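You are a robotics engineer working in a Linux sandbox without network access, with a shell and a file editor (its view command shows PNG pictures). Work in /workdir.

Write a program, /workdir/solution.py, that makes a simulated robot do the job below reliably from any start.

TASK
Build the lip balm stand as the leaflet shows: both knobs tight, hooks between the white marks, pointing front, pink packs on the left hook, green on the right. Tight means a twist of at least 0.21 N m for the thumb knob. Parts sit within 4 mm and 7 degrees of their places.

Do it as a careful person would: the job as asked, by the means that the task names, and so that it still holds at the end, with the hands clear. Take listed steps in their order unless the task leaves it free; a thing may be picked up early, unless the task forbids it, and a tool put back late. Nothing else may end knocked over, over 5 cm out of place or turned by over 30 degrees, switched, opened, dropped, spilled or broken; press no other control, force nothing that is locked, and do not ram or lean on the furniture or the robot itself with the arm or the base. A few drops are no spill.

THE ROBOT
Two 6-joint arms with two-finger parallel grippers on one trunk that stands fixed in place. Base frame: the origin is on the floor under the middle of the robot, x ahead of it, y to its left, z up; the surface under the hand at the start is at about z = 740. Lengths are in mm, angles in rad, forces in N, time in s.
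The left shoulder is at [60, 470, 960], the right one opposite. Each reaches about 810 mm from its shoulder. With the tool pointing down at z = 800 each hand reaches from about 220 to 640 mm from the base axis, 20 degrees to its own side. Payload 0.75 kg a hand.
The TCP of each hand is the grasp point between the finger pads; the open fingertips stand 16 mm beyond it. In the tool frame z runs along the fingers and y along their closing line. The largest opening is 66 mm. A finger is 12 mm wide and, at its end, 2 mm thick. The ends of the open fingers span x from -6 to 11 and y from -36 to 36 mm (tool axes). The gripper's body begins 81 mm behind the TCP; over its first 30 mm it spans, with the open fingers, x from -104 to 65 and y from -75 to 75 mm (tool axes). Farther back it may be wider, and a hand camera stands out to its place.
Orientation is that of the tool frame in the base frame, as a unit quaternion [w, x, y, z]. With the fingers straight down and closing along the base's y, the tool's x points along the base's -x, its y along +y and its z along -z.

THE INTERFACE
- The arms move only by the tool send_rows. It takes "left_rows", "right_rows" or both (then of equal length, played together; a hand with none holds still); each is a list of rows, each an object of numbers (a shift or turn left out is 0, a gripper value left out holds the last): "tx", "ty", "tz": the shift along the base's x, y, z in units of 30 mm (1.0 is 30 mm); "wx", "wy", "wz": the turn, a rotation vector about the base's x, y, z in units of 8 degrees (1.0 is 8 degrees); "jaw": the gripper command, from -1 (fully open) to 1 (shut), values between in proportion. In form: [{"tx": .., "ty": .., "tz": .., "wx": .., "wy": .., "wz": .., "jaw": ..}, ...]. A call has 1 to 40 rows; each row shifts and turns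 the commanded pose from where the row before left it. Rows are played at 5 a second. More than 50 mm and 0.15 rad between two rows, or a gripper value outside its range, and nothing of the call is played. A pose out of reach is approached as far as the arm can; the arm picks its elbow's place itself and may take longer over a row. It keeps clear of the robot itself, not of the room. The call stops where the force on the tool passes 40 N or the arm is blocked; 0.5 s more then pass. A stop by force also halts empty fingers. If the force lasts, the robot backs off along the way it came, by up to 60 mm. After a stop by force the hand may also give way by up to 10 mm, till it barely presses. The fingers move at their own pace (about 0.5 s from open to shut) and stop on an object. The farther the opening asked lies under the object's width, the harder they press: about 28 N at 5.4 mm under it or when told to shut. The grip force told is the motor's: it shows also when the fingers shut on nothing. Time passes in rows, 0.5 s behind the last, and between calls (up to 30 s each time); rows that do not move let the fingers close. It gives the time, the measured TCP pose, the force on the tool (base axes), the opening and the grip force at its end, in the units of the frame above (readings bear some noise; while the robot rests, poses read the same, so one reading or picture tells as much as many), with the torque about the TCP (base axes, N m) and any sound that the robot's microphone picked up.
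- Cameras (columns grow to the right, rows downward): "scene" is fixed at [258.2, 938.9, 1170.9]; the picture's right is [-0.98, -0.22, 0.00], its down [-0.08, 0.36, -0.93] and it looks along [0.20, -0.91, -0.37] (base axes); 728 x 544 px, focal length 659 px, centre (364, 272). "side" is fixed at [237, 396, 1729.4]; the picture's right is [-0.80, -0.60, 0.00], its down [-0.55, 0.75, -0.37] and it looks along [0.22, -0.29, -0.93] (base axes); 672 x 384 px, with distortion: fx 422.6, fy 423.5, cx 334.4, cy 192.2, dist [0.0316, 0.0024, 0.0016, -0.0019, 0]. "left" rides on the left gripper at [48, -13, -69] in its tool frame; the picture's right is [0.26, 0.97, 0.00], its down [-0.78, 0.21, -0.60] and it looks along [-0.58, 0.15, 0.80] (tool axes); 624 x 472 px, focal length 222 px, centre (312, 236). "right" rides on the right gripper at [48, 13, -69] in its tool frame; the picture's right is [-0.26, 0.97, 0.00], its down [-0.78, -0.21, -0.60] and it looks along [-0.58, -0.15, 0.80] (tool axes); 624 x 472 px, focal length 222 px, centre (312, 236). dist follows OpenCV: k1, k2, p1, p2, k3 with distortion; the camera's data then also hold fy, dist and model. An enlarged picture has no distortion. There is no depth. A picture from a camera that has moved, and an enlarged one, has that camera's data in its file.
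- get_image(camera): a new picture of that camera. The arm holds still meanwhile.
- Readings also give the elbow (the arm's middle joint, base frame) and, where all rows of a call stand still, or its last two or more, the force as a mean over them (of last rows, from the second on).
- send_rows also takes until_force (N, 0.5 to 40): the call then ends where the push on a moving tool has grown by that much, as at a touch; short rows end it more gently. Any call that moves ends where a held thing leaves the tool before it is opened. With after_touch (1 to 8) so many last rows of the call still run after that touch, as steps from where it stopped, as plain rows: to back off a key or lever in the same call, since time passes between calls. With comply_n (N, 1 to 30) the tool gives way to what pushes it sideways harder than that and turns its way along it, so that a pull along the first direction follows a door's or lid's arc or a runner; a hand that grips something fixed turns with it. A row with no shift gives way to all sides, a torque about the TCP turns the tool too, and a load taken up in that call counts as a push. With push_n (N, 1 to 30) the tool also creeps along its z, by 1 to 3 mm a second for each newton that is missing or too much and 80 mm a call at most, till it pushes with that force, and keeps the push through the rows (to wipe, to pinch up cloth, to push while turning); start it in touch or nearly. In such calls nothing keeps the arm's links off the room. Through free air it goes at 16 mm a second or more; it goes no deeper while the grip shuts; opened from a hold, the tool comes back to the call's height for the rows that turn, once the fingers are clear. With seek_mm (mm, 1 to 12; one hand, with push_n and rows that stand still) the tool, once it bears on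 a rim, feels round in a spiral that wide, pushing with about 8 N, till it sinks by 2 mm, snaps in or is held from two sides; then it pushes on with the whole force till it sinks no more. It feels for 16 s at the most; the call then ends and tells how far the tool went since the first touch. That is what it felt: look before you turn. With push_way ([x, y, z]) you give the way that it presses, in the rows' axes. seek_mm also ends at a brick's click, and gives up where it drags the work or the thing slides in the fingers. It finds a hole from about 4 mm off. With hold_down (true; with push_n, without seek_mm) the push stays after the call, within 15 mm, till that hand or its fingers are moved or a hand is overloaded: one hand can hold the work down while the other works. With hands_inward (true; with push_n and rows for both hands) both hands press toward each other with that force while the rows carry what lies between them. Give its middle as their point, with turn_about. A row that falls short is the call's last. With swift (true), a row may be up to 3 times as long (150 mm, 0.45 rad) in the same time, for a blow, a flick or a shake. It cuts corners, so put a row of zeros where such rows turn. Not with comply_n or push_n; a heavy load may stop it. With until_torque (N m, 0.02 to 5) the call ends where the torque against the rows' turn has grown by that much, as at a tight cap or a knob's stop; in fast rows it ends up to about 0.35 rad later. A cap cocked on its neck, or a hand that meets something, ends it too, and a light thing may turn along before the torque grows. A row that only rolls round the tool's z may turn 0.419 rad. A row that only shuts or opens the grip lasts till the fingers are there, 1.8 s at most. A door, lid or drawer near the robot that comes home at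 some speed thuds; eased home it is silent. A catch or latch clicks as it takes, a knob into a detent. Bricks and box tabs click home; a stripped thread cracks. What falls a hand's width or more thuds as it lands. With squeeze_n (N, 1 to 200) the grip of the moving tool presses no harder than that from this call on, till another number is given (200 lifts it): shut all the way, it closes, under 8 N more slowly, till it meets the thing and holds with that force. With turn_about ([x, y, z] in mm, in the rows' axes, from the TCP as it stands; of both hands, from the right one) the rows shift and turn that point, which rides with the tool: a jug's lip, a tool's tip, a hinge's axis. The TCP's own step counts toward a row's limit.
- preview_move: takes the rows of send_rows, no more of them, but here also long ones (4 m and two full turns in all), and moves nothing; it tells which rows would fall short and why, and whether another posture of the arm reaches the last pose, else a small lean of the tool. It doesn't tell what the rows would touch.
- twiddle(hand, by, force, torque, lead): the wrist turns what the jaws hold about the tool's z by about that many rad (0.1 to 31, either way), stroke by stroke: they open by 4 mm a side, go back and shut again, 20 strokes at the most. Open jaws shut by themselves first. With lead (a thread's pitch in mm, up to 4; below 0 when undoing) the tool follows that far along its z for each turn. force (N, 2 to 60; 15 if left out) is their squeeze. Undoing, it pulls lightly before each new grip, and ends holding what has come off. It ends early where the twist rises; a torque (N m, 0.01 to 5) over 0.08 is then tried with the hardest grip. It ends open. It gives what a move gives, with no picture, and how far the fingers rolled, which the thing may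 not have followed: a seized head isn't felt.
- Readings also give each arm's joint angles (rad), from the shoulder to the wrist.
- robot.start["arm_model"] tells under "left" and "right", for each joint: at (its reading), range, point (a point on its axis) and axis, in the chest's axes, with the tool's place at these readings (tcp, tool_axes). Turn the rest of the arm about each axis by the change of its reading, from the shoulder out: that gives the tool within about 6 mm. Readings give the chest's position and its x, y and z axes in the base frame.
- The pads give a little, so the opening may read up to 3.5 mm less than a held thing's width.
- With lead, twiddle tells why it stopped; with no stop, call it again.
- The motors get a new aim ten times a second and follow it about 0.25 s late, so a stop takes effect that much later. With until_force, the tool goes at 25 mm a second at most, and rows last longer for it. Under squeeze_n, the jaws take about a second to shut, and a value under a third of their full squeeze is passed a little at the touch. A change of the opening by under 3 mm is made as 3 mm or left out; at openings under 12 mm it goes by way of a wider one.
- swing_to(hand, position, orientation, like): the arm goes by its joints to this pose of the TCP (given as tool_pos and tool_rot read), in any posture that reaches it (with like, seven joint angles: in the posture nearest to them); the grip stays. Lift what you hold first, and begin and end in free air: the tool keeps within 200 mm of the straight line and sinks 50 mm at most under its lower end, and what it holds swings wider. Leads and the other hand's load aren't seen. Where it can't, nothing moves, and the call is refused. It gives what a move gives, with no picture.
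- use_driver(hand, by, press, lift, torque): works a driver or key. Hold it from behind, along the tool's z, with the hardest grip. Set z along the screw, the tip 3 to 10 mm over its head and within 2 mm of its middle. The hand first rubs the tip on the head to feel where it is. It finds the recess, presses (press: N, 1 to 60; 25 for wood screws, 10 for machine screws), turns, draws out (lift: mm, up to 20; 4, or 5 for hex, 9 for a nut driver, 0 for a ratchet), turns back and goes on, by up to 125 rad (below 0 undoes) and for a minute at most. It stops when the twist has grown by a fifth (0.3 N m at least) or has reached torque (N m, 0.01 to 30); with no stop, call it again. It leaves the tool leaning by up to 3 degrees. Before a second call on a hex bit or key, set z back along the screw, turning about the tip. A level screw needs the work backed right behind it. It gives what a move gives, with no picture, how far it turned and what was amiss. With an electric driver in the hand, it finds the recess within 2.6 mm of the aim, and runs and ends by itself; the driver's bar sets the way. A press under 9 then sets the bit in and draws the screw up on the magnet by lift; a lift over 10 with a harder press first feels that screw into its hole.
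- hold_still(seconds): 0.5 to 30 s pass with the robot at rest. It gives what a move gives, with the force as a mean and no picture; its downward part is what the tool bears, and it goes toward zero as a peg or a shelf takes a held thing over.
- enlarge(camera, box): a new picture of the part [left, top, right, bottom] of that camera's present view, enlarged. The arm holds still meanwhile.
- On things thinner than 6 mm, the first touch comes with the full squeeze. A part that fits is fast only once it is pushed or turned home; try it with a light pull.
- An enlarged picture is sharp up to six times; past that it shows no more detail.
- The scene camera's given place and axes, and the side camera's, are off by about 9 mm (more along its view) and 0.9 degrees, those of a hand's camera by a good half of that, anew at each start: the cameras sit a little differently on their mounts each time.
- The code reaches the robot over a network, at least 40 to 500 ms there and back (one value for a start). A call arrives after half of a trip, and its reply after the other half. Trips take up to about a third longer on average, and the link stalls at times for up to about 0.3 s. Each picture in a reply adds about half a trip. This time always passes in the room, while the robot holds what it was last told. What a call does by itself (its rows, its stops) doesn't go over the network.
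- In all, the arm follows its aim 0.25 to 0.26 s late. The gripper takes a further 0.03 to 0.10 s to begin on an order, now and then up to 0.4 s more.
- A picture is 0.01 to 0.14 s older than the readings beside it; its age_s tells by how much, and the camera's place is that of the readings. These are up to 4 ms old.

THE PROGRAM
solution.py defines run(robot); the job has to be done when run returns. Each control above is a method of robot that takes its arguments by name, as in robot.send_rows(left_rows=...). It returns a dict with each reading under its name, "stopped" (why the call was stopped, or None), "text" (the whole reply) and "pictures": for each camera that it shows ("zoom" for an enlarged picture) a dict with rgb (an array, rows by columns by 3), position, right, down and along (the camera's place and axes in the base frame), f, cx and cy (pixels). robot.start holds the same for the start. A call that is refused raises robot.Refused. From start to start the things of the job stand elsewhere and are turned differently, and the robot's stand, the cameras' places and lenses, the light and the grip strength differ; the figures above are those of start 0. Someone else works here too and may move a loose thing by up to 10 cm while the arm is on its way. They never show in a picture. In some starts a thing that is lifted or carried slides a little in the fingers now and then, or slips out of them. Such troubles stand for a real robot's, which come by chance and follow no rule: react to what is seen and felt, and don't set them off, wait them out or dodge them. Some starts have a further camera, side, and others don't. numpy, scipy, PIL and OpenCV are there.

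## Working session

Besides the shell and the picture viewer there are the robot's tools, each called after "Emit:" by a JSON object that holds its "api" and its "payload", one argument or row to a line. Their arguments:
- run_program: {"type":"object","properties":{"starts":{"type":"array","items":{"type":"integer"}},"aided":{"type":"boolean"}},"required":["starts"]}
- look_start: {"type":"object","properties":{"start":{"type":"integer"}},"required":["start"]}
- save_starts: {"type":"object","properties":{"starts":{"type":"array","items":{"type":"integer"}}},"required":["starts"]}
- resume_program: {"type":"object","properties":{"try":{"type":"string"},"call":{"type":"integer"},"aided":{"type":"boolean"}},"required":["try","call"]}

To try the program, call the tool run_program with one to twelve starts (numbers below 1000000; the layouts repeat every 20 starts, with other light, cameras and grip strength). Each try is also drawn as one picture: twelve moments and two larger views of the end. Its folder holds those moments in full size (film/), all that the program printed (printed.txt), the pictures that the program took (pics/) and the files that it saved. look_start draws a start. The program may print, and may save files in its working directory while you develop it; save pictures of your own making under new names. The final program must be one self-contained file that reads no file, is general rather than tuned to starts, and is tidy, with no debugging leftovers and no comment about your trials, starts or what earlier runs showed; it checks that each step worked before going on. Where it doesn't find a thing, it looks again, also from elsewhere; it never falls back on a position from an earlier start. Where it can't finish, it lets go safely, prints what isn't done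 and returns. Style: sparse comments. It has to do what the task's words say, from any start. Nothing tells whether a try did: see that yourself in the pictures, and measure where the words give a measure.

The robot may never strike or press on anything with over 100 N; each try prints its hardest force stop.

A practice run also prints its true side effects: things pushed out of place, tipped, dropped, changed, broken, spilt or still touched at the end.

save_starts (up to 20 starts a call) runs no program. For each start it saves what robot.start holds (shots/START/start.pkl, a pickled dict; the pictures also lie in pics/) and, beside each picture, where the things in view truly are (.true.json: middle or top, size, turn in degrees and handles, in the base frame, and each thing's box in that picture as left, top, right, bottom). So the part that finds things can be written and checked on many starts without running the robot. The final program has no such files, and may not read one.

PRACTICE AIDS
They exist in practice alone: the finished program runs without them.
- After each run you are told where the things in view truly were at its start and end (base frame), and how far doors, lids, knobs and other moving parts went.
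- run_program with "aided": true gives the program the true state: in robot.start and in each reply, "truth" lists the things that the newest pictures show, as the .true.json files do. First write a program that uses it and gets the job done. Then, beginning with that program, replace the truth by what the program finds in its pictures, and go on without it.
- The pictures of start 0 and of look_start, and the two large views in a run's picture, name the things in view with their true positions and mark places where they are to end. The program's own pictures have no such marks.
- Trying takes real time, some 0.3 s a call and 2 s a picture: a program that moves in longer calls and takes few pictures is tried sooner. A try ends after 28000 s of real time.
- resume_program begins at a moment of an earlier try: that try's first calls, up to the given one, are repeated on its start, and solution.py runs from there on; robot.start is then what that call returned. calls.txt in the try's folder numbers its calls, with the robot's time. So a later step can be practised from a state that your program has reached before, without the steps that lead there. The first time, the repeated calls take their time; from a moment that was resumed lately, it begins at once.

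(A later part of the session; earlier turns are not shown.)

```bash
cd /workdir; mkdir -p tmp; cat > tmp/sum.py <<'E'
import json,glob,pickle
import numpy as np
for s in range(20):
    d=pickle.load(open(f'shots/{s}/start.pkl','rb'))
    th={}
    for f in glob.glob(f'shots/{s}/pics/*.true.json'):
        for t in json.load(open(f))['things']:
            th[(t['name'],tuple(t.get('centre',[0])))]=t
    print('==',s,d['left_tool_pos'],d['right_tool_pos'],d['chest position'],d['arm_model']['left']['point'][1],d['arm_model']['right']['point'][1],{c:(np.round(p['position']).tolist(),p['f'],p['rgb'].shape[:2]) for c,p in d['pictures'].items() if c in('scene','side')}, d['pictures']['left']['f'])
    for k in sorted(th):
        t=th[k]
        print('   ',t['name'],t.get('centre'),t.get('size'),t.get('yaw'),t.get('tilt'))
E
python3 tmp/sum.py
```

```text
== 0 [364.0, 205.8, 980.2] [282.7, -64.3, 1054.3] [0.0, -0.0, 959.9] [60.0, 470.0, 0.0] [60.0, -470.0, 0.0] {'scene': ([258.0, 939.0, 1171.0], 659.3, (544, 728)), 'side': ([237.0, 396.0, 1729.0], 422.6, (384, 672))} 221.6
    cross bar [342.0, 163.0, 750.0] [217.0, 20.0, 20.0] -91.0 0
    display hook [572.0, -56.0, 787.0] [24.0, 99.0, 23.0] -83.0 2
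    display hook [582.0, -140.0, 787.0] [24.0, 99.0, 23.0] -83.0 2
    lip balm pack [375.0, -80.0, 801.0] [52.0, 19.0, 115.0] -83.0 3
    lip balm pack [385.0, -163.0, 801.0] [52.0, 19.0, 115.0] -83.0 3
    lip balm pack [439.0, -72.0, 801.0] [52.0, 19.0, 115.0] -83.0 3
    lip balm pack [449.0, -156.0, 801.0] [52.0, 19.0, 115.0] -83.0 3
    lotion pump [398.0, 484.0, 815.0] [31.0, 44.0, 115.0] 0.0 0
    lotion pump [473.0, 484.0, 815.0] [31.0, 44.0, 115.0] 0.0 0
    lotion pump [548.0, 484.0, 815.0] [31.0, 44.0, 115.0] 0.0 0
    pump rack [473.0, 490.0, 785.0] [64.0, 230.0, 90.0] -90.0 0
    square post [543.0, 402.0, 748.0] [16.0, 16.0, 224.0] -101.0 90
    square post [547.0, 328.0, 748.0] [16.0, 16.0, 224.0] -93.0 90
    stand foot [512.0, 185.0, 764.0] [232.0, 150.0, 48.0] 170.0 0
    thumb knob [313.0, 332.0, 750.0] [32.0, 32.0, 21.0] 64.0 0
    thumb knob [355.0, 405.0, 750.0] [32.0, 32.0, 21.0] 56.0 0
== 1 [355.5, 220.4, 1065.1] [338.9, -101.2, 1018.2] [0.0, 0.0, 960.0] [60.0, 470.0, 0.0] [60.0, -470.0, 0.0] {'scene': ([114.0, 842.0, 1248.0], 673.3, (544, 728)), 'side': ([481.0, 159.0, 1769.0], 311.1, (384, 672))} 221.6
    cross bar [357.0, 138.0, 750.0] [217.0, 20.0, 20.0] -89.0 0
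    display hook [528.0, -57.0, 787.0] [24.0, 99.0, 23.0] -71.0 2
    display hook [556.0, -137.0, 787.0] [24.0, 99.0, 23.0] -71.0 2
    lip balm pack [340.0, -123.0, 801.0] [52.0, 19.0, 115.0] -71.0 3
    lip balm pack [368.0, -203.0, 801.0] [52.0, 19.0, 115.0] -71.0 3
    lip balm pack [402.0, -102.0, 801.0] [52.0, 19.0, 115.0] -71.0 3
    lip balm pack [430.0, -181.0, 801.0] [52.0, 19.0, 115.0] -71.0 3
    lotion pump [398.0, 484.0, 815.0] [31.0, 44.0, 115.0] 0.0 0
    lotion pump [473.0, 484.0, 815.0] [31.0, 44.0, 115.0] 0.0 0
    lotion pump [548.0, 484.0, 815.0] [31.0, 44.0, 115.0] 0.0 0
    parts block [469.0, -123.0, 768.0] [150.0, 300.0, 56.0] -71.0 0
    square post [512.0, 410.0, 748.0] [16.0, 16.0, 224.0] -80.0 90
    square post [517.0, 313.0, 748.0] [16.0, 16.0, 224.0] -86.0 90
    stand foot [520.0, 158.0, 764.0] [232.0, 150.0, 48.0] 9.0 0
    thumb knob [322.0, 393.0, 750.0] [32.0, 32.0, 21.0] 113.0 0
    thumb knob [332.0, 334.0, 750.0] [32.0, 32.0, 21.0] 84.0 0
== 2 [348.4, 231.4, 1080.5] [345.2, -78.2, 1016.4] [-0.1, -0.0, 960.0] [60.0, 470.0, 0.0] [60.0, -470.0, 0.0] {'scene': ([206.0, -589.0, 1194.0], 747.3, (544, 728)), 'side': ([622.0, 208.0, 2071.0], 508.0, (384, 672))} 221.6
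    cross bar [375.0, 187.0, 750.0] [217.0, 20.0, 20.0] 62.0 0
    display hook [540.0, -109.0, 787.0] [24.0, 99.0, 23.0] -98.0 2
    display hook [552.0, -26.0, 787.0] [24.0, 99.0, 23.0] -98.0 2
    lip balm pack [343.0, -81.0, 801.0] [52.0, 19.0, 115.0] -98.0 3
    lip balm pack [355.0, 2.0, 801.0] [52.0, 19.0, 115.0] -98.0 3
    lip balm pack [407.0, -90.0, 801.0] [52.0, 19.0, 115.0] -98.0 3
    lip balm pack [419.0, -7.0, 801.0] [52.0, 19.0, 115.0] -98.0 3
    lotion pump [398.0, 534.0, 815.0] [31.0, 44.0, 115.0] 0.0 0
    lotion pump [473.0, 534.0, 815.0] [31.0, 44.0, 115.0] 0.0 0
    lotion pump [548.0, 534.0, 815.0] [31.0, 44.0, 115.0] 0.0 0
    parts block [470.0, -57.0, 768.0] [150.0, 300.0, 56.0] -98.0 0
    square post [518.0, 431.0, 748.0] [16.0, 16.0, 224.0] -100.0 90
    square post [525.0, 368.0, 748.0] [16.0, 16.0, 224.0] -92.0 90
    stand foot [543.0, 202.0, 764.0] [232.0, 150.0, 48.0] -96.0 0
    thumb knob [307.0, 337.0, 750.0] [32.0, 32.0, 21.0] -135.0 0
    thumb knob [372.0, 366.0, 750.0] [32.0, 32.0, 21.0] 81.0 0
== 3 [378.7, 177.3, 991.6] [308.0, -175.2, 1083.3] [0.1, 0.1, 959.9] [60.0, 470.0, 0.0] [60.0, -470.0, 0.0] {'scene': ([176.0, -691.0, 1248.0], 713.1, (544, 728)), 'side': ([152.0, 59.0, 1765.0], 434.8, (384, 672))} 221.6
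    cross bar [295.0, 93.0, 750.0] [217.0, 20.0, 20.0] -72.0 0
    display hook [543.0, -118.0, 787.0] [24.0, 99.0, 23.0] -89.0 2
    display hook [544.0, -202.0, 787.0] [24.0, 99.0, 23.0] -89.0 2
    lip balm pack [344.0, -121.0, 801.0] [52.0, 19.0, 115.0] -89.0 3
    lip balm pack [346.0, -205.0, 801.0] [52.0, 19.0, 115.0] -89.0 3
    lip balm pack [409.0, -120.0, 801.0] [52.0, 19.0, 115.0] -89.0 3
    lip balm pack [410.0, -204.0, 801.0] [52.0, 19.0, 115.0] -89.0 3
    lotion pump [348.0, 434.0, 815.0] [31.0, 44.0, 115.0] 0.0 0
    lotion pump [423.0, 434.0, 815.0] [31.0, 44.0, 115.0] 0.0 0
    lotion pump [498.0, 434.0, 815.0] [31.0, 44.0, 115.0] 0.0 0
    pump rack [423.0, 440.0, 785.0] [64.0, 230.0, 90.0] -90.0 0
    square post [431.0, 354.0, 748.0] [16.0, 16.0, 224.0] -77.0 90
    square post [470.0, 267.0, 748.0] [16.0, 16.0, 224.0] -87.0 90
    stand foot [468.0, 99.0, 764.0] [232.0, 150.0, 48.0] -86.0 0
    thumb knob [269.0, 395.0, 750.0] [32.0, 32.0, 21.0] 10.0 0
    thumb knob [317.0, 244.0, 750.0] [32.0, 32.0, 21.0] -8.0 0
== 4 [269.0, 108.6, 1077.2] [337.6, -107.6, 1049.9] [-0.1, 0.1, 960.0] [60.0, 470.0, 0.0] [60.0, -470.0, 0.0] {'scene': ([88.0, -656.0, 1251.0], 673.8, (544, 728)), 'side': ([240.0, 90.0, 1791.0], 381.2, (384, 672))} 221.6
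    cross bar [323.0, 33.0, 750.0] [217.0, 20.0, 20.0] -100.0 0
    display hook [603.0, -183.0, 787.0] [24.0, 99.0, 23.0] -112.0 2
    display hook [634.0, -105.0, 787.0] [24.0, 99.0, 23.0] -112.0 2
    lip balm pack [418.0, -110.0, 801.0] [52.0, 19.0, 115.0] -112.0 3
    lip balm pack [449.0, -32.0, 801.0] [52.0, 19.0, 115.0] -112.0 3
    lip balm pack [478.0, -134.0, 801.0] [52.0, 19.0, 115.0] -112.0 3
    lip balm pack [510.0, -56.0, 801.0] [52.0, 19.0, 115.0] -112.0 3
    parts block [547.0, -116.0, 768.0] [150.0, 300.0, 56.0] -112.0 0
    square post [491.0, 412.0, 748.0] [16.0, 16.0, 224.0] -88.0 90
    square post [520.0, 315.0, 748.0] [16.0, 16.0, 224.0] -90.0 90
    stand foot [510.0, 170.0, 764.0] [232.0, 150.0, 48.0] 95.0 0
    thumb knob [315.0, 268.0, 750.0] [32.0, 32.0, 21.0] 70.0 0
    thumb knob [325.0, 346.0, 750.0] [32.0, 32.0, 21.0] 85.0 0
== 5 [412.3, 247.0, 1011.6] [281.6, -69.3, 1052.2] [-0.0, -0.1, 960.1] [60.0, 470.0, 0.0] [60.0, -470.0, 0.0] {'scene': ([239.0, -666.0, 1209.0], 733.4, (544, 728)), 'side': ([200.0, 162.0, 1750.0], 447.1, (384, 672))} 221.6
    cross bar [359.0, 164.0, 750.0] [217.0, 20.0, 20.0] -121.0 0
    display hook [578.0, -167.0, 787.0] [24.0, 99.0, 23.0] -106.0 2
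    display hook [601.0, -86.0, 787.0] [24.0, 99.0, 23.0] -106.0 2
    lip balm pack [387.0, -113.0, 801.0] [52.0, 19.0, 115.0] -106.0 3
    lip balm pack [410.0, -32.0, 801.0] [52.0, 19.0, 115.0] -106.0 3
    lip balm pack [449.0, -131.0, 801.0] [52.0, 19.0, 115.0] -106.0 3
    lip balm pack [472.0, -50.0, 801.0] [52.0, 19.0, 115.0] -106.0 3
    lotion pump [398.0, 484.0, 815.0] [31.0, 44.0, 115.0] 0.0 0
    lotion pump [473.0, 484.0, 815.0] [31.0, 44.0, 115.0] 0.0 0
    lotion pump [548.0, 484.0, 815.0] [31.0, 44.0, 115.0] 0.0 0
    pump rack [473.0, 490.0, 785.0] [64.0, 230.0, 90.0] -90.0 0
    square post [498.0, 400.0, 748.0] [16.0, 16.0, 224.0] -84.0 90
    square post [520.0, 315.0, 748.0] [16.0, 16.0, 224.0] -90.0 90
    stand foot [539.0, 146.0, 764.0] [232.0, 150.0, 48.0] -94.0 0
    thumb knob [345.0, 410.0, 750.0] [32.0, 32.0, 21.0] 153.0 0
    thumb knob [346.0, 316.0, 750.0] [32.0, 32.0, 21.0] -61.0 0
== 6 [326.0, 138.3, 988.9] [367.8, -198.1, 989.9] [0.0, -0.2, 960.1] [60.0, 470.0, 0.0] [60.0, -470.0, 0.0] {'scene': ([153.0, 870.0, 1174.0], 747.3, (544, 728)), 'side': ([-156.0, 65.0, 2030.0], 508.0, (384, 672))} 221.6
    cross bar [281.0, 53.0, 750.0] [217.0, 20.0, 20.0] -86.0 0
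    display hook [564.0, -97.0, 787.0] [24.0, 99.0, 23.0] -77.0 2
    display hook [583.0, -178.0, 787.0] [24.0, 99.0, 23.0] -77.0 2
    lip balm pack [370.0, -141.0, 801.0] [52.0, 19.0, 115.0] -77.0 3
    lip balm pack [389.0, -223.0, 801.0] [52.0, 19.0, 115.0] -77.0 3
    lip balm pack [433.0, -126.0, 801.0] [52.0, 19.0, 115.0] -77.0 3
    lip balm pack [452.0, -208.0, 801.0] [52.0, 19.0, 115.0] -77.0 3
    lotion pump [348.0, 434.0, 815.0] [31.0, 44.0, 115.0] 0.0 0
    lotion pump [423.0, 434.0, 815.0] [31.0, 44.0, 115.0] 0.0 0
    lotion pump [498.0, 434.0, 815.0] [31.0, 44.0, 115.0] 0.0 0
    parts block [498.0, -155.0, 768.0] [150.0, 300.0, 56.0] -77.0 0
    square post [452.0, 276.0, 748.0] [16.0, 16.0, 224.0] -94.0 90
    square post [461.0, 353.0, 748.0] [16.0, 16.0, 224.0] -103.0 90
    stand foot [482.0, 104.0, 764.0] [232.0, 150.0, 48.0] -105.0 0
    thumb knob [298.0, 279.0, 750.0] [32.0, 32.0, 21.0] 96.0 0
    thumb knob [306.0, 341.0, 750.0] [32.0, 32.0, 21.0] 94.0 0
== 7 [398.0, 303.7, 1011.1] [274.5, -94.1, 1075.8] [-0.2, -0.1, 960.0] [60.0, 470.0, 0.0] [60.0, -470.0, 0.0] {'scene': ([187.0, -960.0, 1183.0], 747.3, (544, 728)), 'side': ([71.0, 178.0, 1674.0], 448.1, (384, 672))} 221.6
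    cross bar [350.0, 153.0, 750.0] [217.0, 20.0, 20.0] -58.0 0
    display hook [551.0, -106.0, 787.0] [24.0, 99.0, 23.0] -94.0 2
    display hook [556.0, -22.0, 787.0] [24.0, 99.0, 23.0] -94.0 2
    lip balm pack [353.0, -94.0, 801.0] [52.0, 19.0, 115.0] -94.0 3
    lip balm pack [358.0, -10.0, 801.0] [52.0, 19.0, 115.0] -94.0 3
    lip balm pack [418.0, -98.0, 801.0] [52.0, 19.0, 115.0] -94.0 3
    lip balm pack [423.0, -14.0, 801.0] [52.0, 19.0, 115.0] -94.0 3
    lotion pump [398.0, 484.0, 815.0] [31.0, 44.0, 115.0] 0.0 0
    lotion pump [473.0, 484.0, 815.0] [31.0, 44.0, 115.0] 0.0 0
    lotion pump [548.0, 484.0, 815.0] [31.0, 44.0, 115.0] 0.0 0
    pump rack [473.0, 490.0, 785.0] [64.0, 230.0, 90.0] -90.0 0
    square post [495.0, 390.0, 748.0] [16.0, 16.0, 224.0] -96.0 90
    square post [520.0, 315.0, 748.0] [16.0, 16.0, 224.0] -90.0 90
    stand foot [548.0, 169.0, 764.0] [232.0, 150.0, 48.0] -92.0 0
    thumb knob [317.0, 417.0, 750.0] [32.0, 32.0, 21.0] 104.0 0
    thumb knob [337.0, 292.0, 750.0] [32.0, 32.0, 21.0] 111.0 0
== 8 [342.5, 240.7, 1076.3] [280.5, -74.3, 1072.1] [-0.0, -0.1, 960.1] [60.0, 470.0, 0.0] [60.0, -470.0, 0.0] {'scene': ([246.0, -658.0, 1130.0], 747.3, (544, 728)), 'side': ([156.0, 134.0, 1727.0], 419.4, (384, 672))} 221.6
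    cross bar [323.0, 126.0, 750.0] [217.0, 20.0, 20.0] -71.0 0
    display hook [522.0, -37.0, 787.0] [24.0, 99.0, 23.0] -87.0 2
    display hook [526.0, -121.0, 787.0] [24.0, 99.0, 23.0] -87.0 2
    lip balm pack [323.0, -47.0, 801.0] [52.0, 19.0, 115.0] -87.0 3
    lip balm pack [328.0, -131.0, 801.0] [52.0, 19.0, 115.0] -87.0 3
    lip balm pack [388.0, -44.0, 801.0] [52.0, 19.0, 115.0] -87.0 3
    lip balm pack [393.0, -128.0, 801.0] [52.0, 19.0, 115.0] -87.0 3
    lotion pump [398.0, 484.0, 815.0] [31.0, 44.0, 115.0] 0.0 0
    lotion pump [473.0, 484.0, 815.0] [31.0, 44.0, 115.0] 0.0 0
    lotion pump [548.0, 484.0, 815.0] [31.0, 44.0, 115.0] 0.0 0
    parts block [447.0, -83.0, 768.0] [150.0, 300.0, 56.0] -87.0 0
    square post [506.0, 311.0, 748.0] [16.0, 16.0, 224.0] -92.0 90
    square post [516.0, 403.0, 748.0] [16.0, 16.0, 224.0] -79.0 90
    stand foot [514.0, 196.0, 764.0] [232.0, 150.0, 48.0] 179.0 0
    thumb knob [320.0, 399.0, 750.0] [32.0, 32.0, 21.0] 76.0 0
    thumb knob [324.0, 324.0, 750.0] [32.0, 32.0, 21.0] 59.0 0
== 9 [430.4, 383.3, 1070.6] [347.5, -64.3, 995.2] [0.2, 0.1, 960.1] [60.0, 470.0, 0.0] [60.0, -470.0, 0.0] {'scene': ([71.0, 987.0, 1077.0], 718.6, (544, 728)), 'side': ([132.0, 103.0, 1769.0], 406.3, (384, 672))} 221.6
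    cross bar [296.0, 205.0, 750.0] [217.0, 20.0, 20.0] 84.0 0
    display hook [508.0, -20.0, 787.0] [24.0, 99.0, 23.0] -85.0 2
    display hook [515.0, -103.0, 787.0] [24.0, 99.0, 23.0] -85.0 2
    lip balm pack [310.0, -35.0, 801.0] [52.0, 19.0, 115.0] -85.0 3
    lip balm pack [317.0, -119.0, 801.0] [52.0, 19.0, 115.0] -85.0 3
    lip balm pack [375.0, -30.0, 801.0] [52.0, 19.0, 115.0] -85.0 3
    lip balm pack [381.0, -114.0, 801.0] [52.0, 19.0, 115.0] -85.0 3
    lotion pump [398.0, 534.0, 815.0] [31.0, 44.0, 115.0] 0.0 0
    lotion pump [473.0, 534.0, 815.0] [31.0, 44.0, 115.0] 0.0 0
    lotion pump [548.0, 534.0, 815.0] [31.0, 44.0, 115.0] 0.0 0
    parts block [435.0, -67.0, 768.0] [150.0, 300.0, 56.0] -85.0 0
    square post [488.0, 416.0, 748.0] [16.0, 16.0, 224.0] -92.0 90
    square post [525.0, 377.0, 748.0] [16.0, 16.0, 224.0] -90.0 90
    stand foot [479.0, 202.0, 764.0] [232.0, 150.0, 48.0] 123.0 0
    thumb knob [310.0, 469.0, 750.0] [32.0, 32.0, 21.0] 10.0 0
    thumb knob [318.0, 379.0, 750.0] [32.0, 32.0, 21.0] 107.0 0
== 10 [280.0, 78.1, 1070.2] [338.6, -246.2, 1021.4] [0.0, -0.1, 960.1] [60.0, 470.0, 0.0] [60.0, -470.0, 0.0] {'scene': ([-96.0, -1035.0, 1334.0], 747.3, (544, 728)), 'side': ([266.0, -77.0, 1777.0], 430.7, (384, 672))} 221.6
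    cross bar [405.0, 23.0, 750.0] [217.0, 20.0, 20.0] -70.0 0
    display hook [689.0, -307.0, 787.0] [24.0, 99.0, 23.0] -94.0 2
    display hook [694.0, -224.0, 787.0] [24.0, 99.0, 23.0] -94.0 2
    lip balm pack [490.0, -294.0, 801.0] [52.0, 19.0, 115.0] -94.0 3
    lip balm pack [496.0, -211.0, 801.0] [52.0, 19.0, 115.0] -94.0 3
    lip balm pack [555.0, -299.0, 801.0] [52.0, 19.0, 115.0] -94.0 3
    lip balm pack [561.0, -215.0, 801.0] [52.0, 19.0, 115.0] -94.0 3
    lotion pump [448.0, 334.0, 815.0] [31.0, 44.0, 115.0] 0.0 0
    lotion pump [523.0, 334.0, 815.0] [31.0, 44.0, 115.0] 0.0 0
    parts block [615.0, -261.0, 768.0] [150.0, 300.0, 56.0] -94.0 0
    square post [569.0, 176.0, 748.0] [16.0, 16.0, 224.0] -88.0 90
    square post [570.0, 265.0, 748.0] [16.0, 16.0, 224.0] -81.0 90
    stand foot [578.0, 20.0, 764.0] [232.0, 150.0, 48.0] 91.0 0
    thumb knob [377.0, 161.0, 750.0] [32.0, 32.0, 21.0] 92.0 0
    thumb knob [419.0, 258.0, 750.0] [32.0, 32.0, 21.0] 62.0 0
== 11 [388.8, 279.3, 1044.7] [341.3, -93.6, 1020.0] [-0.2, 0.2, 959.8] [60.0, 470.0, 0.0] [60.0, -470.0, 0.0] {'scene': ([145.0, -641.0, 1111.0], 747.3, (544, 728)), 'side': ([283.0, 320.0, 1773.0], 508.0, (384, 672))} 221.6
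    cross bar [370.0, 190.0, 750.0] [217.0, 20.0, 20.0] -88.0 0
    display hook [566.0, 14.0, 787.0] [24.0, 99.0, 23.0] -79.0 2
    display hook [581.0, -68.0, 787.0] [24.0, 99.0, 23.0] -79.0 2
    lip balm pack [370.0, -22.0, 801.0] [52.0, 19.0, 115.0] -79.0 3
    lip balm pack [386.0, -105.0, 801.0] [52.0, 19.0, 115.0] -79.0 3
    lip balm pack [434.0, -10.0, 801.0] [52.0, 19.0, 115.0] -79.0 3
    lip balm pack [449.0, -93.0, 801.0] [52.0, 19.0, 115.0] -79.0 3
    lotion pump [448.0, 534.0, 815.0] [31.0, 44.0, 115.0] 0.0 0
    lotion pump [523.0, 534.0, 815.0] [31.0, 44.0, 115.0] 0.0 0
    lotion pump [598.0, 534.0, 815.0] [31.0, 44.0, 115.0] 0.0 0
    parts block [498.0, -41.0, 768.0] [150.0, 300.0, 56.0] -79.0 0
    square post [558.0, 346.0, 748.0] [16.0, 16.0, 224.0] -86.0 90
    square post [566.0, 438.0, 748.0] [16.0, 16.0, 224.0] -80.0 90
    stand foot [569.0, 193.0, 764.0] [232.0, 150.0, 48.0] -19.0 0
    thumb knob [399.0, 388.0, 750.0] [32.0, 32.0, 21.0] 91.0 0
    thumb knob [408.0, 335.0, 750.0] [32.0, 32.0, 21.0] 95.0 0
== 12 [345.2, 79.3, 1018.2] [398.8, -336.2, 1031.2] [-0.1, -0.1, 960.0] [60.0, 470.0, 0.0] [60.0, -470.0, 0.0] {'scene': ([200.0, 1076.0, 1364.0], 747.3, (544, 728)), 'side': ([78.0, -246.0, 2056.0], 505.7, (384, 672))} 221.6
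    cross bar [372.0, 13.0, 750.0] [217.0, 20.0, 20.0] -90.0 0
    display hook [532.0, -207.0, 787.0] [24.0, 99.0, 23.0] -85.0 2
    display hook [539.0, -291.0, 787.0] [24.0, 99.0, 23.0] -85.0 2
    lip balm pack [334.0, -224.0, 801.0] [52.0, 19.0, 115.0] -85.0 3
    lip balm pack [341.0, -308.0, 801.0] [52.0, 19.0, 115.0] -85.0 3
    lip balm pack [398.0, -219.0, 801.0] [52.0, 19.0, 115.0] -85.0 3
    lip balm pack [406.0, -302.0, 801.0] [52.0, 19.0, 115.0] -85.0 3
    lotion pump [398.0, 334.0, 815.0] [31.0, 44.0, 115.0] 0.0 0
    lotion pump [473.0, 334.0, 815.0] [31.0, 44.0, 115.0] 0.0 0
    lotion pump [548.0, 334.0, 815.0] [31.0, 44.0, 115.0] 0.0 0
    parts block [459.0, -256.0, 768.0] [150.0, 300.0, 56.0] -85.0 0
    square post [495.0, 253.0, 748.0] [16.0, 16.0, 224.0] -93.0 90
    square post [544.0, 166.0, 748.0] [16.0, 16.0, 224.0] -98.0 90
    stand foot [489.0, -2.0, 764.0] [232.0, 150.0, 48.0] -97.0 0
    thumb knob [308.0, 173.0, 750.0] [32.0, 32.0, 21.0] 162.0 0
    thumb knob [335.0, 277.0, 750.0] [32.0, 32.0, 21.0] -90.0 0
== 13 [304.8, 180.3, 1068.4] [337.8, -105.5, 989.1] [-0.2, -0.0, 960.2] [60.0, 470.0, 0.0] [60.0, -470.0, 0.0] {'scene': ([-234.0, -438.0, 1116.0], 747.3, (544, 728)), 'side': ([216.0, 347.0, 1723.0], 465.7, (384, 672))} 221.6
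    cross bar [329.0, 123.0, 750.0] [217.0, 20.0, 20.0] 94.0 0
    display hook [505.0, -175.0, 787.0] [24.0, 99.0, 23.0] -104.0 2
    display hook [526.0, -94.0, 787.0] [24.0, 99.0, 23.0] -104.0 2
    lip balm pack [313.0, -127.0, 801.0] [52.0, 19.0, 115.0] -104.0 3
    lip balm pack [333.0, -46.0, 801.0] [52.0, 19.0, 115.0] -104.0 3
    lip balm pack [376.0, -143.0, 801.0] [52.0, 19.0, 115.0] -104.0 3
    lip balm pack [396.0, -61.0, 801.0] [52.0, 19.0, 115.0] -104.0 3
    lotion pump [398.0, 484.0, 815.0] [31.0, 44.0, 115.0] 0.0 0
    lotion pump [473.0, 484.0, 815.0] [31.0, 44.0, 115.0] 0.0 0
    lotion pump [548.0, 484.0, 815.0] [31.0, 44.0, 115.0] 0.0 0
    parts block [441.0, -116.0, 768.0] [150.0, 300.0, 56.0] -104.0 0
    square post [522.0, 413.0, 748.0] [16.0, 16.0, 224.0] -101.0 90
    square post [525.0, 284.0, 748.0] [16.0, 16.0, 224.0] -88.0 90
    stand foot [481.0, 138.0, 764.0] [232.0, 150.0, 48.0] -90.0 0
    thumb knob [322.0, 397.0, 750.0] [32.0, 32.0, 21.0] -138.0 0
    thumb knob [371.0, 328.0, 750.0] [32.0, 32.0, 21.0] -58.0 0
== 14 [312.8, 167.1, 1060.7] [335.7, -111.9, 1008.3] [-0.1, -0.1, 960.0] [60.0, 470.0, 0.0] [60.0, -470.0, 0.0] {'scene': ([189.0, 823.0, 1225.0], 733.3, (544, 728)), 'side': ([202.0, 371.0, 1673.0], 467.7, (384, 672))} 221.6
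    cross bar [353.0, 131.0, 750.0] [217.0, 20.0, 20.0] -97.0 0
    display hook [531.0, -97.0, 787.0] [24.0, 99.0, 23.0] -86.0 2
    display hook [537.0, -181.0, 787.0] [24.0, 99.0, 23.0] -86.0 2
    lip balm pack [332.0, -111.0, 801.0] [52.0, 19.0, 115.0] -86.0 3
    lip balm pack [338.0, -195.0, 801.0] [52.0, 19.0, 115.0] -86.0 3
    lip balm pack [397.0, -107.0, 801.0] [52.0, 19.0, 115.0] -86.0 3
    lip balm pack [403.0, -190.0, 801.0] [52.0, 19.0, 115.0] -86.0 3
    lotion pump [348.0, 434.0, 815.0] [31.0, 44.0, 115.0] 0.0 0
    lotion pump [423.0, 434.0, 815.0] [31.0, 44.0, 115.0] 0.0 0
    lotion pump [498.0, 434.0, 815.0] [31.0, 44.0, 115.0] 0.0 0
    parts block [457.0, -145.0, 768.0] [150.0, 300.0, 56.0] -86.0 0
    square post [463.0, 277.0, 748.0] [16.0, 16.0, 224.0] -91.0 90
    square post [477.0, 346.0, 748.0] [16.0, 16.0, 224.0] -104.0 90
    stand foot [491.0, 103.0, 764.0] [232.0, 150.0, 48.0] -84.0 0
    thumb knob [278.0, 294.0, 750.0] [32.0, 32.0, 21.0] 74.0 0
    thumb knob [291.0, 214.0, 750.0] [32.0, 32.0, 21.0] 115.0 0
== 15 [316.5, 160.5, 1084.0] [346.0, -74.4, 1023.7] [0.2, -0.1, 960.2] [60.0, 470.0, 0.0] [60.0, -470.0, 0.0] {'scene': ([0.0, 874.0, 1099.0], 658.5, (544, 728)), 'side': ([550.0, 378.0, 1721.0], 355.1, (384, 672))} 221.6
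    cross bar [299.0, 173.0, 750.0] [217.0, 20.0, 20.0] -100.0 0
    display hook [578.0, -44.0, 787.0] [24.0, 99.0, 23.0] -75.0 2
    display hook [600.0, -125.0, 787.0] [24.0, 99.0, 23.0] -75.0 2
    lip balm pack [386.0, -95.0, 801.0] [52.0, 19.0, 115.0] -75.0 3
    lip balm pack [408.0, -176.0, 801.0] [52.0, 19.0, 115.0] -75.0 3
    lip balm pack [449.0, -78.0, 801.0] [52.0, 19.0, 115.0] -75.0 3
    lip balm pack [471.0, -159.0, 801.0] [52.0, 19.0, 115.0] -75.0 3
    lotion pump [348.0, 484.0, 815.0] [31.0, 44.0, 115.0] 0.0 0
    lotion pump [423.0, 484.0, 815.0] [31.0, 44.0, 115.0] 0.0 0
    lotion pump [498.0, 484.0, 815.0] [31.0, 44.0, 115.0] 0.0 0
    parts block [515.0, -104.0, 768.0] [150.0, 300.0, 56.0] -75.0 0
    square post [456.0, 380.0, 748.0] [16.0, 16.0, 224.0] -97.0 90
    square post [482.0, 323.0, 748.0] [16.0, 16.0, 224.0] -85.0 90
    stand foot [478.0, 185.0, 764.0] [232.0, 150.0, 48.0] 16.0 0
    thumb knob [282.0, 322.0, 750.0] [32.0, 32.0, 21.0] 91.0 0
    thumb knob [285.0, 377.0, 750.0] [32.0, 32.0, 21.0] 107.0 0
== 16 [392.8, 143.0, 978.0] [325.6, -139.7, 998.3] [-0.1, 0.1, 960.1] [60.0, 470.0, 0.0] [60.0, -470.0, 0.0] {'scene': ([123.0, -704.0, 1249.0], 747.3, (544, 728)), 'side': ([345.0, 227.0, 1768.0], 382.5, (384, 672))} 221.6
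    cross bar [291.0, 116.0, 750.0] [217.0, 20.0, 20.0] 94.0 0
    display hook [593.0, -87.0, 787.0] [24.0, 99.0, 23.0] -69.0 2
    display hook [624.0, -165.0, 787.0] [24.0, 99.0, 23.0] -69.0 2
    lip balm pack [408.0, -160.0, 801.0] [52.0, 19.0, 115.0] -69.0 3
    lip balm pack [439.0, -238.0, 801.0] [52.0, 19.0, 115.0] -69.0 3
    lip balm pack [469.0, -136.0, 801.0] [52.0, 19.0, 115.0] -69.0 3
    lip balm pack [499.0, -215.0, 801.0] [52.0, 19.0, 115.0] -69.0 3
    lotion pump [348.0, 434.0, 815.0] [31.0, 44.0, 115.0] 0.0 0
    lotion pump [423.0, 434.0, 815.0] [31.0, 44.0, 115.0] 0.0 0
    lotion pump [498.0, 434.0, 815.0] [31.0, 44.0, 115.0] 0.0 0
    parts block [537.0, -155.0, 768.0] [150.0, 300.0, 56.0] -69.0 0
    square post [481.0, 269.0, 748.0] [16.0, 16.0, 224.0] -96.0 90
    square post [485.0, 316.0, 748.0] [16.0, 16.0, 224.0] -88.0 90
    stand foot [479.0, 141.0, 764.0] [232.0, 150.0, 48.0] -174.0 0
    thumb knob [332.0, 272.0, 750.0] [32.0, 32.0, 21.0] 80.0 0
    thumb knob [364.0, 363.0, 750.0] [32.0, 32.0, 21.0] 74.0 0
== 17 [361.7, 210.2, 987.5] [276.0, -90.2, 1070.5] [-0.0, -0.1, 960.0] [60.0, 470.0, 0.0] [60.0, -470.0, 0.0] {'scene': ([207.0, -747.0, 1208.0], 740.3, (544, 728)), 'side': ([215.0, 274.0, 1766.0], 481.5, (384, 672))} 221.6
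    cross bar [299.0, 72.0, 750.0] [217.0, 20.0, 20.0] 92.0 0
    display hook [557.0, -60.0, 787.0] [24.0, 99.0, 23.0] -73.0 2
    display hook [582.0, -140.0, 787.0] [24.0, 99.0, 23.0] -73.0 2
    lip balm pack [367.0, -118.0, 801.0] [52.0, 19.0, 115.0] -73.0 3
    lip balm pack [392.0, -198.0, 801.0] [52.0, 19.0, 115.0] -73.0 3
    lip balm pack [429.0, -99.0, 801.0] [52.0, 19.0, 115.0] -73.0 3
    lip balm pack [454.0, -179.0, 801.0] [52.0, 19.0, 115.0] -73.0 3
    lotion pump [398.0, 434.0, 815.0] [31.0, 44.0, 115.0] 0.0 0
    lotion pump [473.0, 434.0, 815.0] [31.0, 44.0, 115.0] 0.0 0
    lotion pump [548.0, 434.0, 815.0] [31.0, 44.0, 115.0] 0.0 0
    pump rack [473.0, 440.0, 785.0] [64.0, 230.0, 90.0] -90.0 0
    square post [506.0, 275.0, 748.0] [16.0, 16.0, 224.0] -88.0 90
    square post [538.0, 350.0, 748.0] [16.0, 16.0, 224.0] -95.0 90
    stand foot [490.0, 131.0, 764.0] [232.0, 150.0, 48.0] 163.0 0
    thumb knob [305.0, 237.0, 750.0] [32.0, 32.0, 21.0] -115.0 0
    thumb knob [379.0, 331.0, 750.0] [32.0, 32.0, 21.0] 67.0 0
== 18 [322.7, 145.7, 1052.4] [333.4, -118.8, 993.5] [-0.1, 0.1, 960.1] [60.0, 470.0, 0.0] [60.0, -470.0, 0.0] {'scene': ([-160.0, -423.0, 1226.0], 747.3, (544, 728)), 'side': ([220.0, 232.0, 1742.0], 506.0, (384, 672))} 221.6
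    cross bar [383.0, 121.0, 750.0] [217.0, 20.0, 20.0] 100.0 0
    display hook [607.0, -140.0, 787.0] [24.0, 99.0, 23.0] -95.0 2
    display hook [614.0, -56.0, 787.0] [24.0, 99.0, 23.0] -95.0 2
    lip balm pack [408.0, -122.0, 801.0] [52.0, 19.0, 115.0] -95.0 3
    lip balm pack [416.0, -39.0, 801.0] [52.0, 19.0, 115.0] -95.0 3
    lip balm pack [473.0, -128.0, 801.0] [52.0, 19.0, 115.0] -95.0 3
    lip balm pack [481.0, -44.0, 801.0] [52.0, 19.0, 115.0] -95.0 3
    lotion pump [398.0, 484.0, 815.0] [31.0, 44.0, 115.0] 0.0 0
    lotion pump [473.0, 484.0, 815.0] [31.0, 44.0, 115.0] 0.0 0
    parts block [534.0, -91.0, 768.0] [150.0, 300.0, 56.0] -95.0 0
    square post [501.0, 322.0, 748.0] [16.0, 16.0, 224.0] -95.0 90
    square post [518.0, 401.0, 748.0] [16.0, 16.0, 224.0] -96.0 90
    stand foot [549.0, 153.0, 764.0] [232.0, 150.0, 48.0] -85.0 0
    thumb knob [305.0, 396.0, 750.0] [32.0, 32.0, 21.0] 94.0 0
    thumb knob [309.0, 301.0, 750.0] [32.0, 32.0, 21.0] 117.0 0
== 19 [412.3, 224.8, 984.3] [283.4, -62.7, 1063.6] [-0.1, 0.0, 959.9] [60.0, 470.0, 0.0] [60.0, -470.0, 0.0] {'scene': ([-17.0, 1224.0, 1273.0], 747.3, (544, 728)), 'side': ([476.0, 205.0, 1765.0], 338.9, (384, 672))} 221.6
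    cross bar [272.0, 171.0, 750.0] [217.0, 20.0, 20.0] -89.0 0
    display hook [521.0, -64.0, 787.0] [24.0, 99.0, 23.0] -79.0 2
    display hook [537.0, -146.0, 787.0] [24.0, 99.0, 23.0] -79.0 2
    lip balm pack [326.0, -102.0, 801.0] [52.0, 19.0, 115.0] -79.0 3
    lip balm pack [342.0, -185.0, 801.0] [52.0, 19.0, 115.0] -79.0 3
    lip balm pack [390.0, -90.0, 801.0] [52.0, 19.0, 115.0] -79.0 3
    lip balm pack [406.0, -172.0, 801.0] [52.0, 19.0, 115.0] -79.0 3
    lotion pump [348.0, 484.0, 815.0] [31.0, 44.0, 115.0] 0.0 0
    lotion pump [423.0, 484.0, 815.0] [31.0, 44.0, 115.0] 0.0 0
    lotion pump [498.0, 484.0, 815.0] [31.0, 44.0, 115.0] 0.0 0
    square post [481.0, 410.0, 748.0] [16.0, 16.0, 224.0] -84.0 90
    square post [485.0, 284.0, 748.0] [16.0, 16.0, 224.0] -96.0 90
    stand foot [479.0, 165.0, 764.0] [232.0, 150.0, 48.0] -178.0 0
    stand leaflet [713.0, 240.0, 873.0] [420.0, 193.0, 265.0] -89.0 0
    thumb knob [267.0, 418.0, 750.0] [32.0, 32.0, 21.0] -124.0 0
    thumb knob [303.0, 343.0, 750.0] [32.0, 32.0, 21.0] 94.0 0
```

```bash
cd /workdir; cat > tmp/mont.py <<'E'
import cv2,numpy as np
for cam in ['scene','side','left','right']:
    for k in range(0,20,10):
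        ims=[cv2.imread(f'shots/{s}/pics/000_{cam}.png') for s in range(k,k+10)]
        ims=[cv2.putText(cv2.resize(i,None,fx=.7,fy=.7,interpolation=cv2.INTER_AREA),str(k+j),(5,25),0,.9,(0,255,255),2) for j,i in enumerate(ims)]
        ims+= [ims[0]*0]*2
        cv2.imwrite(f'tmp/m_{cam}_{k}.png',np.vstack([np.hstack(ims[r*4:r*4+4]) for r in range(3)]))
E
python3 tmp/mont.py
```

```text
(no output)
```

View /workdir/tmp/m_scene_0.png

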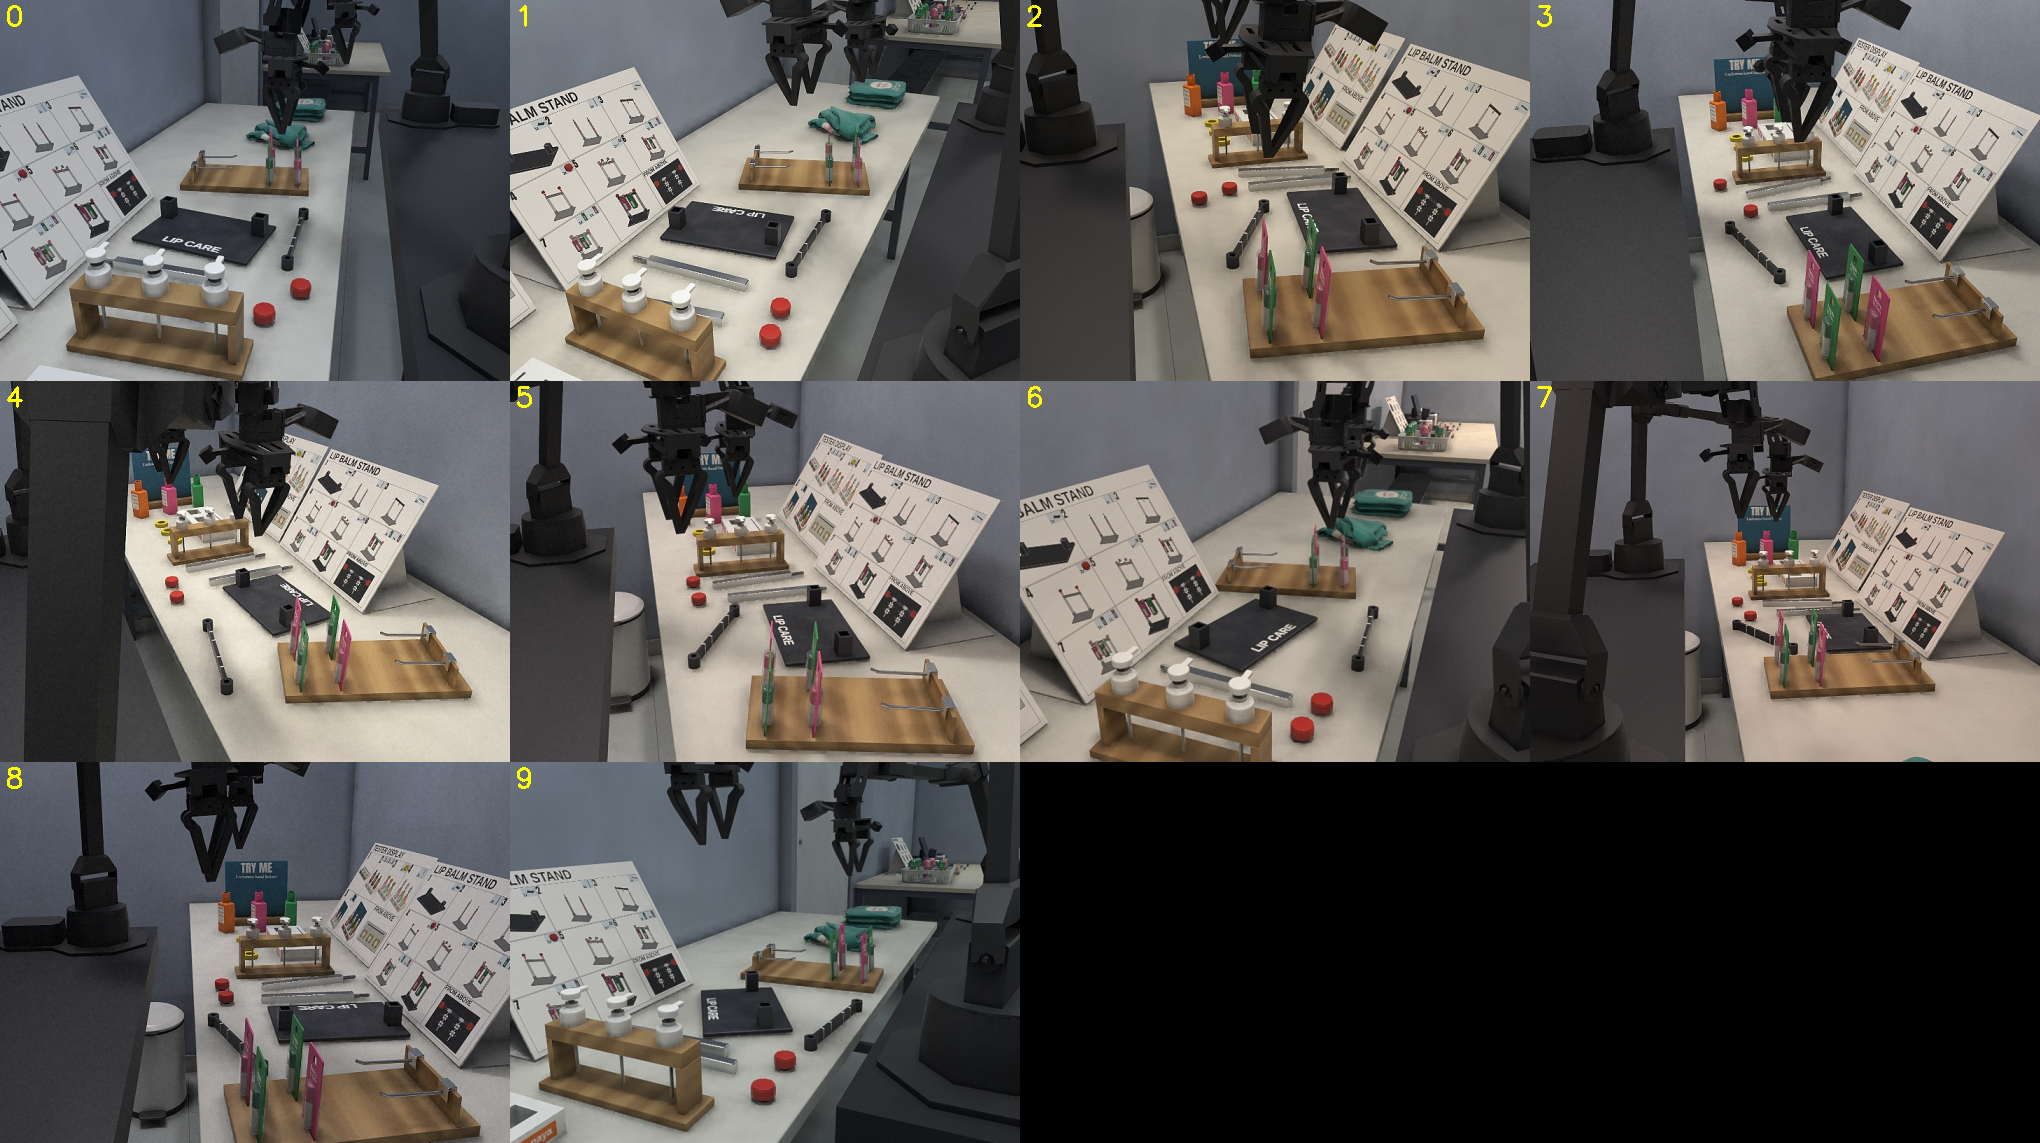

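View /workdir/tmp/m_scene_10.png

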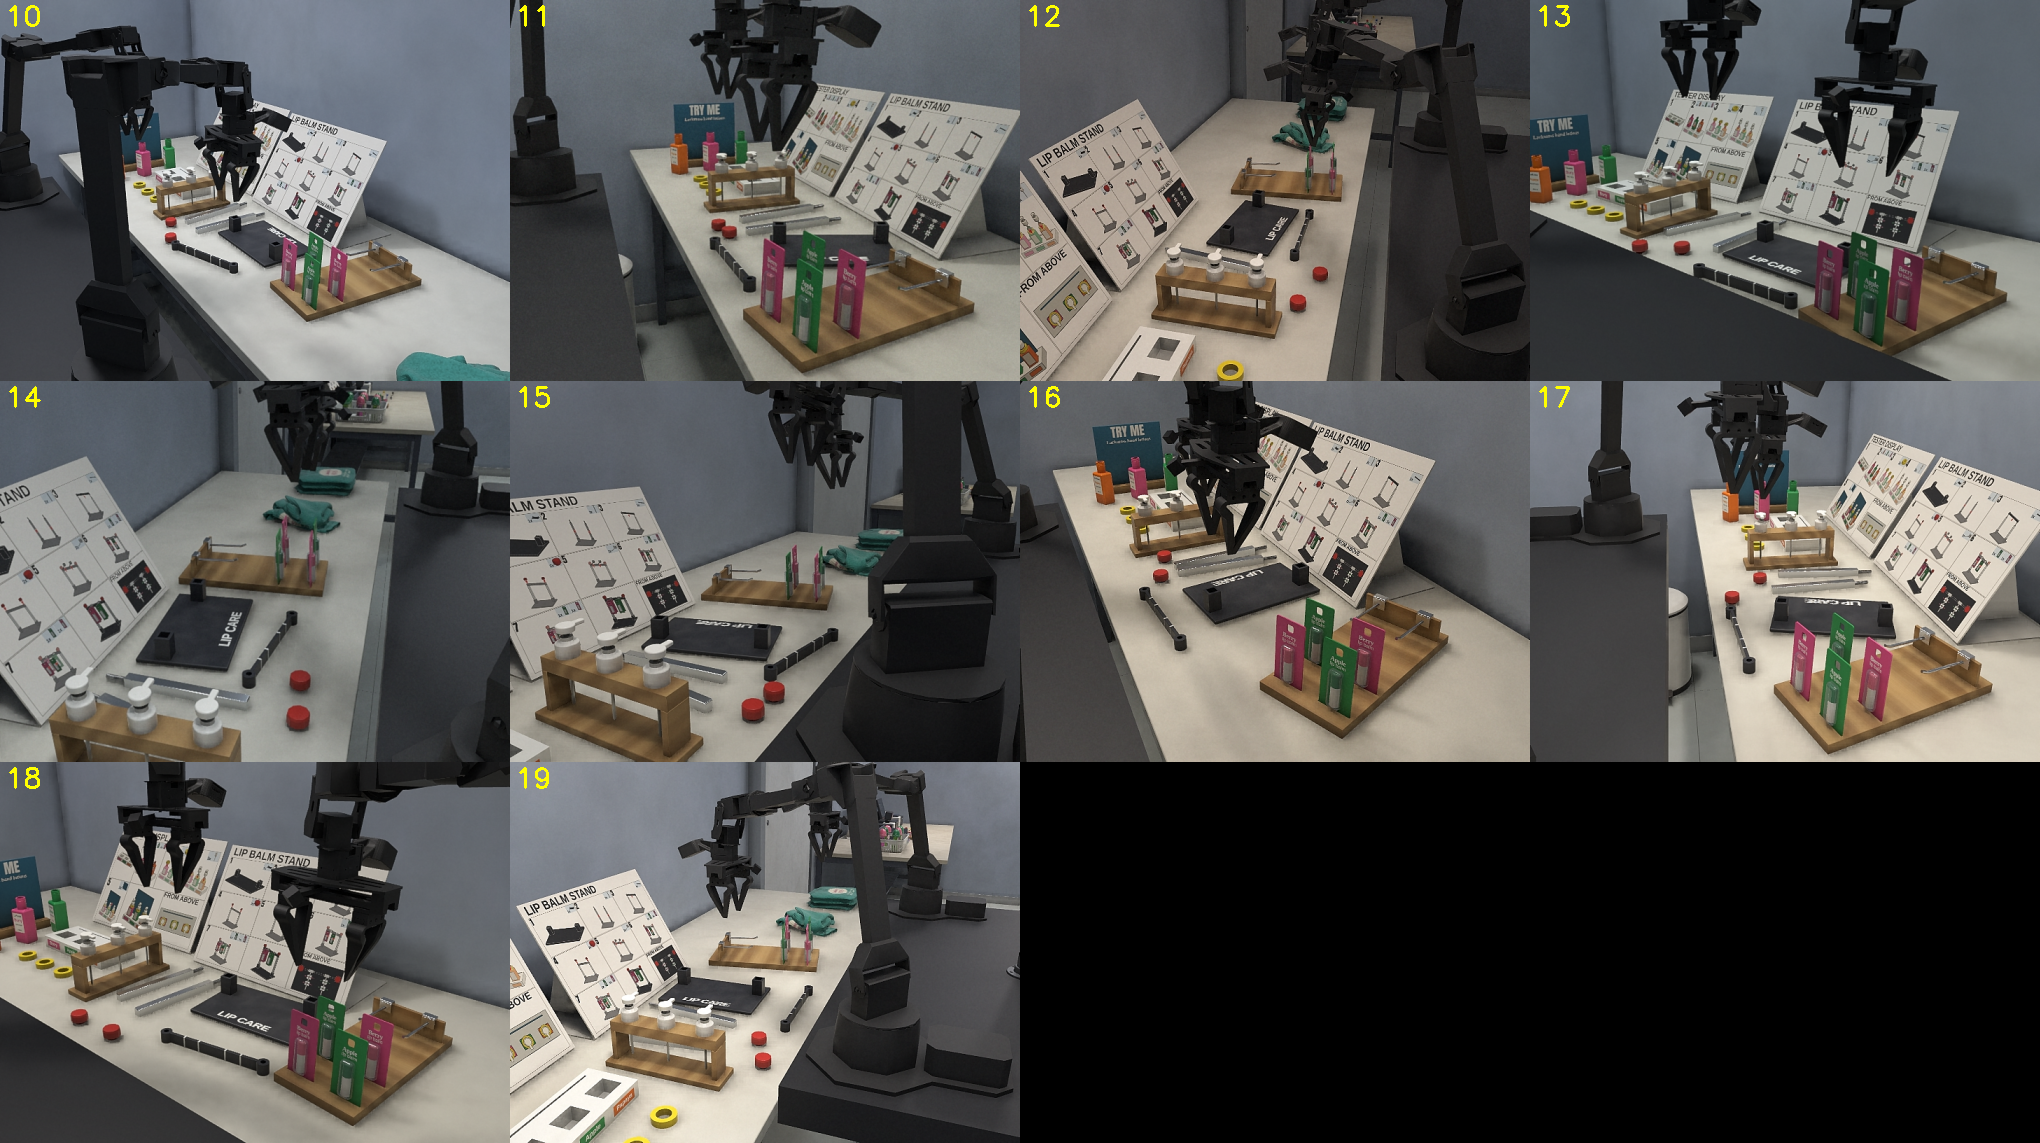

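```bash
cd /workdir; cat > solution.py <<'E'
import numpy as np, cv2
def run(robot):
    def z(cam,box,name):
        r=robot.enlarge(camera=cam,box=box)
        p=r['pictures']['zoom']
        print(name,p['rgb'].shape,{k:v for k,v in p.items() if k!='rgb'},r['text'][:600])
        cv2.imwrite(name+'.png',p['rgb'][...,::-1])
    print(robot.start.get('truth'))
    print([a for a in dir(robot) if not a.startswith('_')])
    z('scene',[440,110,728,350],'leaf')
    z('scene',[490,140,620,240],'leaf1')
    z('scene',[590,140,720,240],'leaf2')
    z('scene',[470,200,600,300],'leaf3')
    z('scene',[570,200,700,300],'leaf4')
    z('scene',[450,250,570,340],'leaf5')
    z('scene',[550,260,670,350],'leaf6')
    z('scene',[560,320,700,420],'hooks')
    z('scene',[400,310,580,530],'packs')
    z('scene',[200,380,400,480],'bar')
    z('scene',[80,280,320,410],'posts')
    z('scene',[250,280,480,410],'foot')
E
```

```text
(no output)
```

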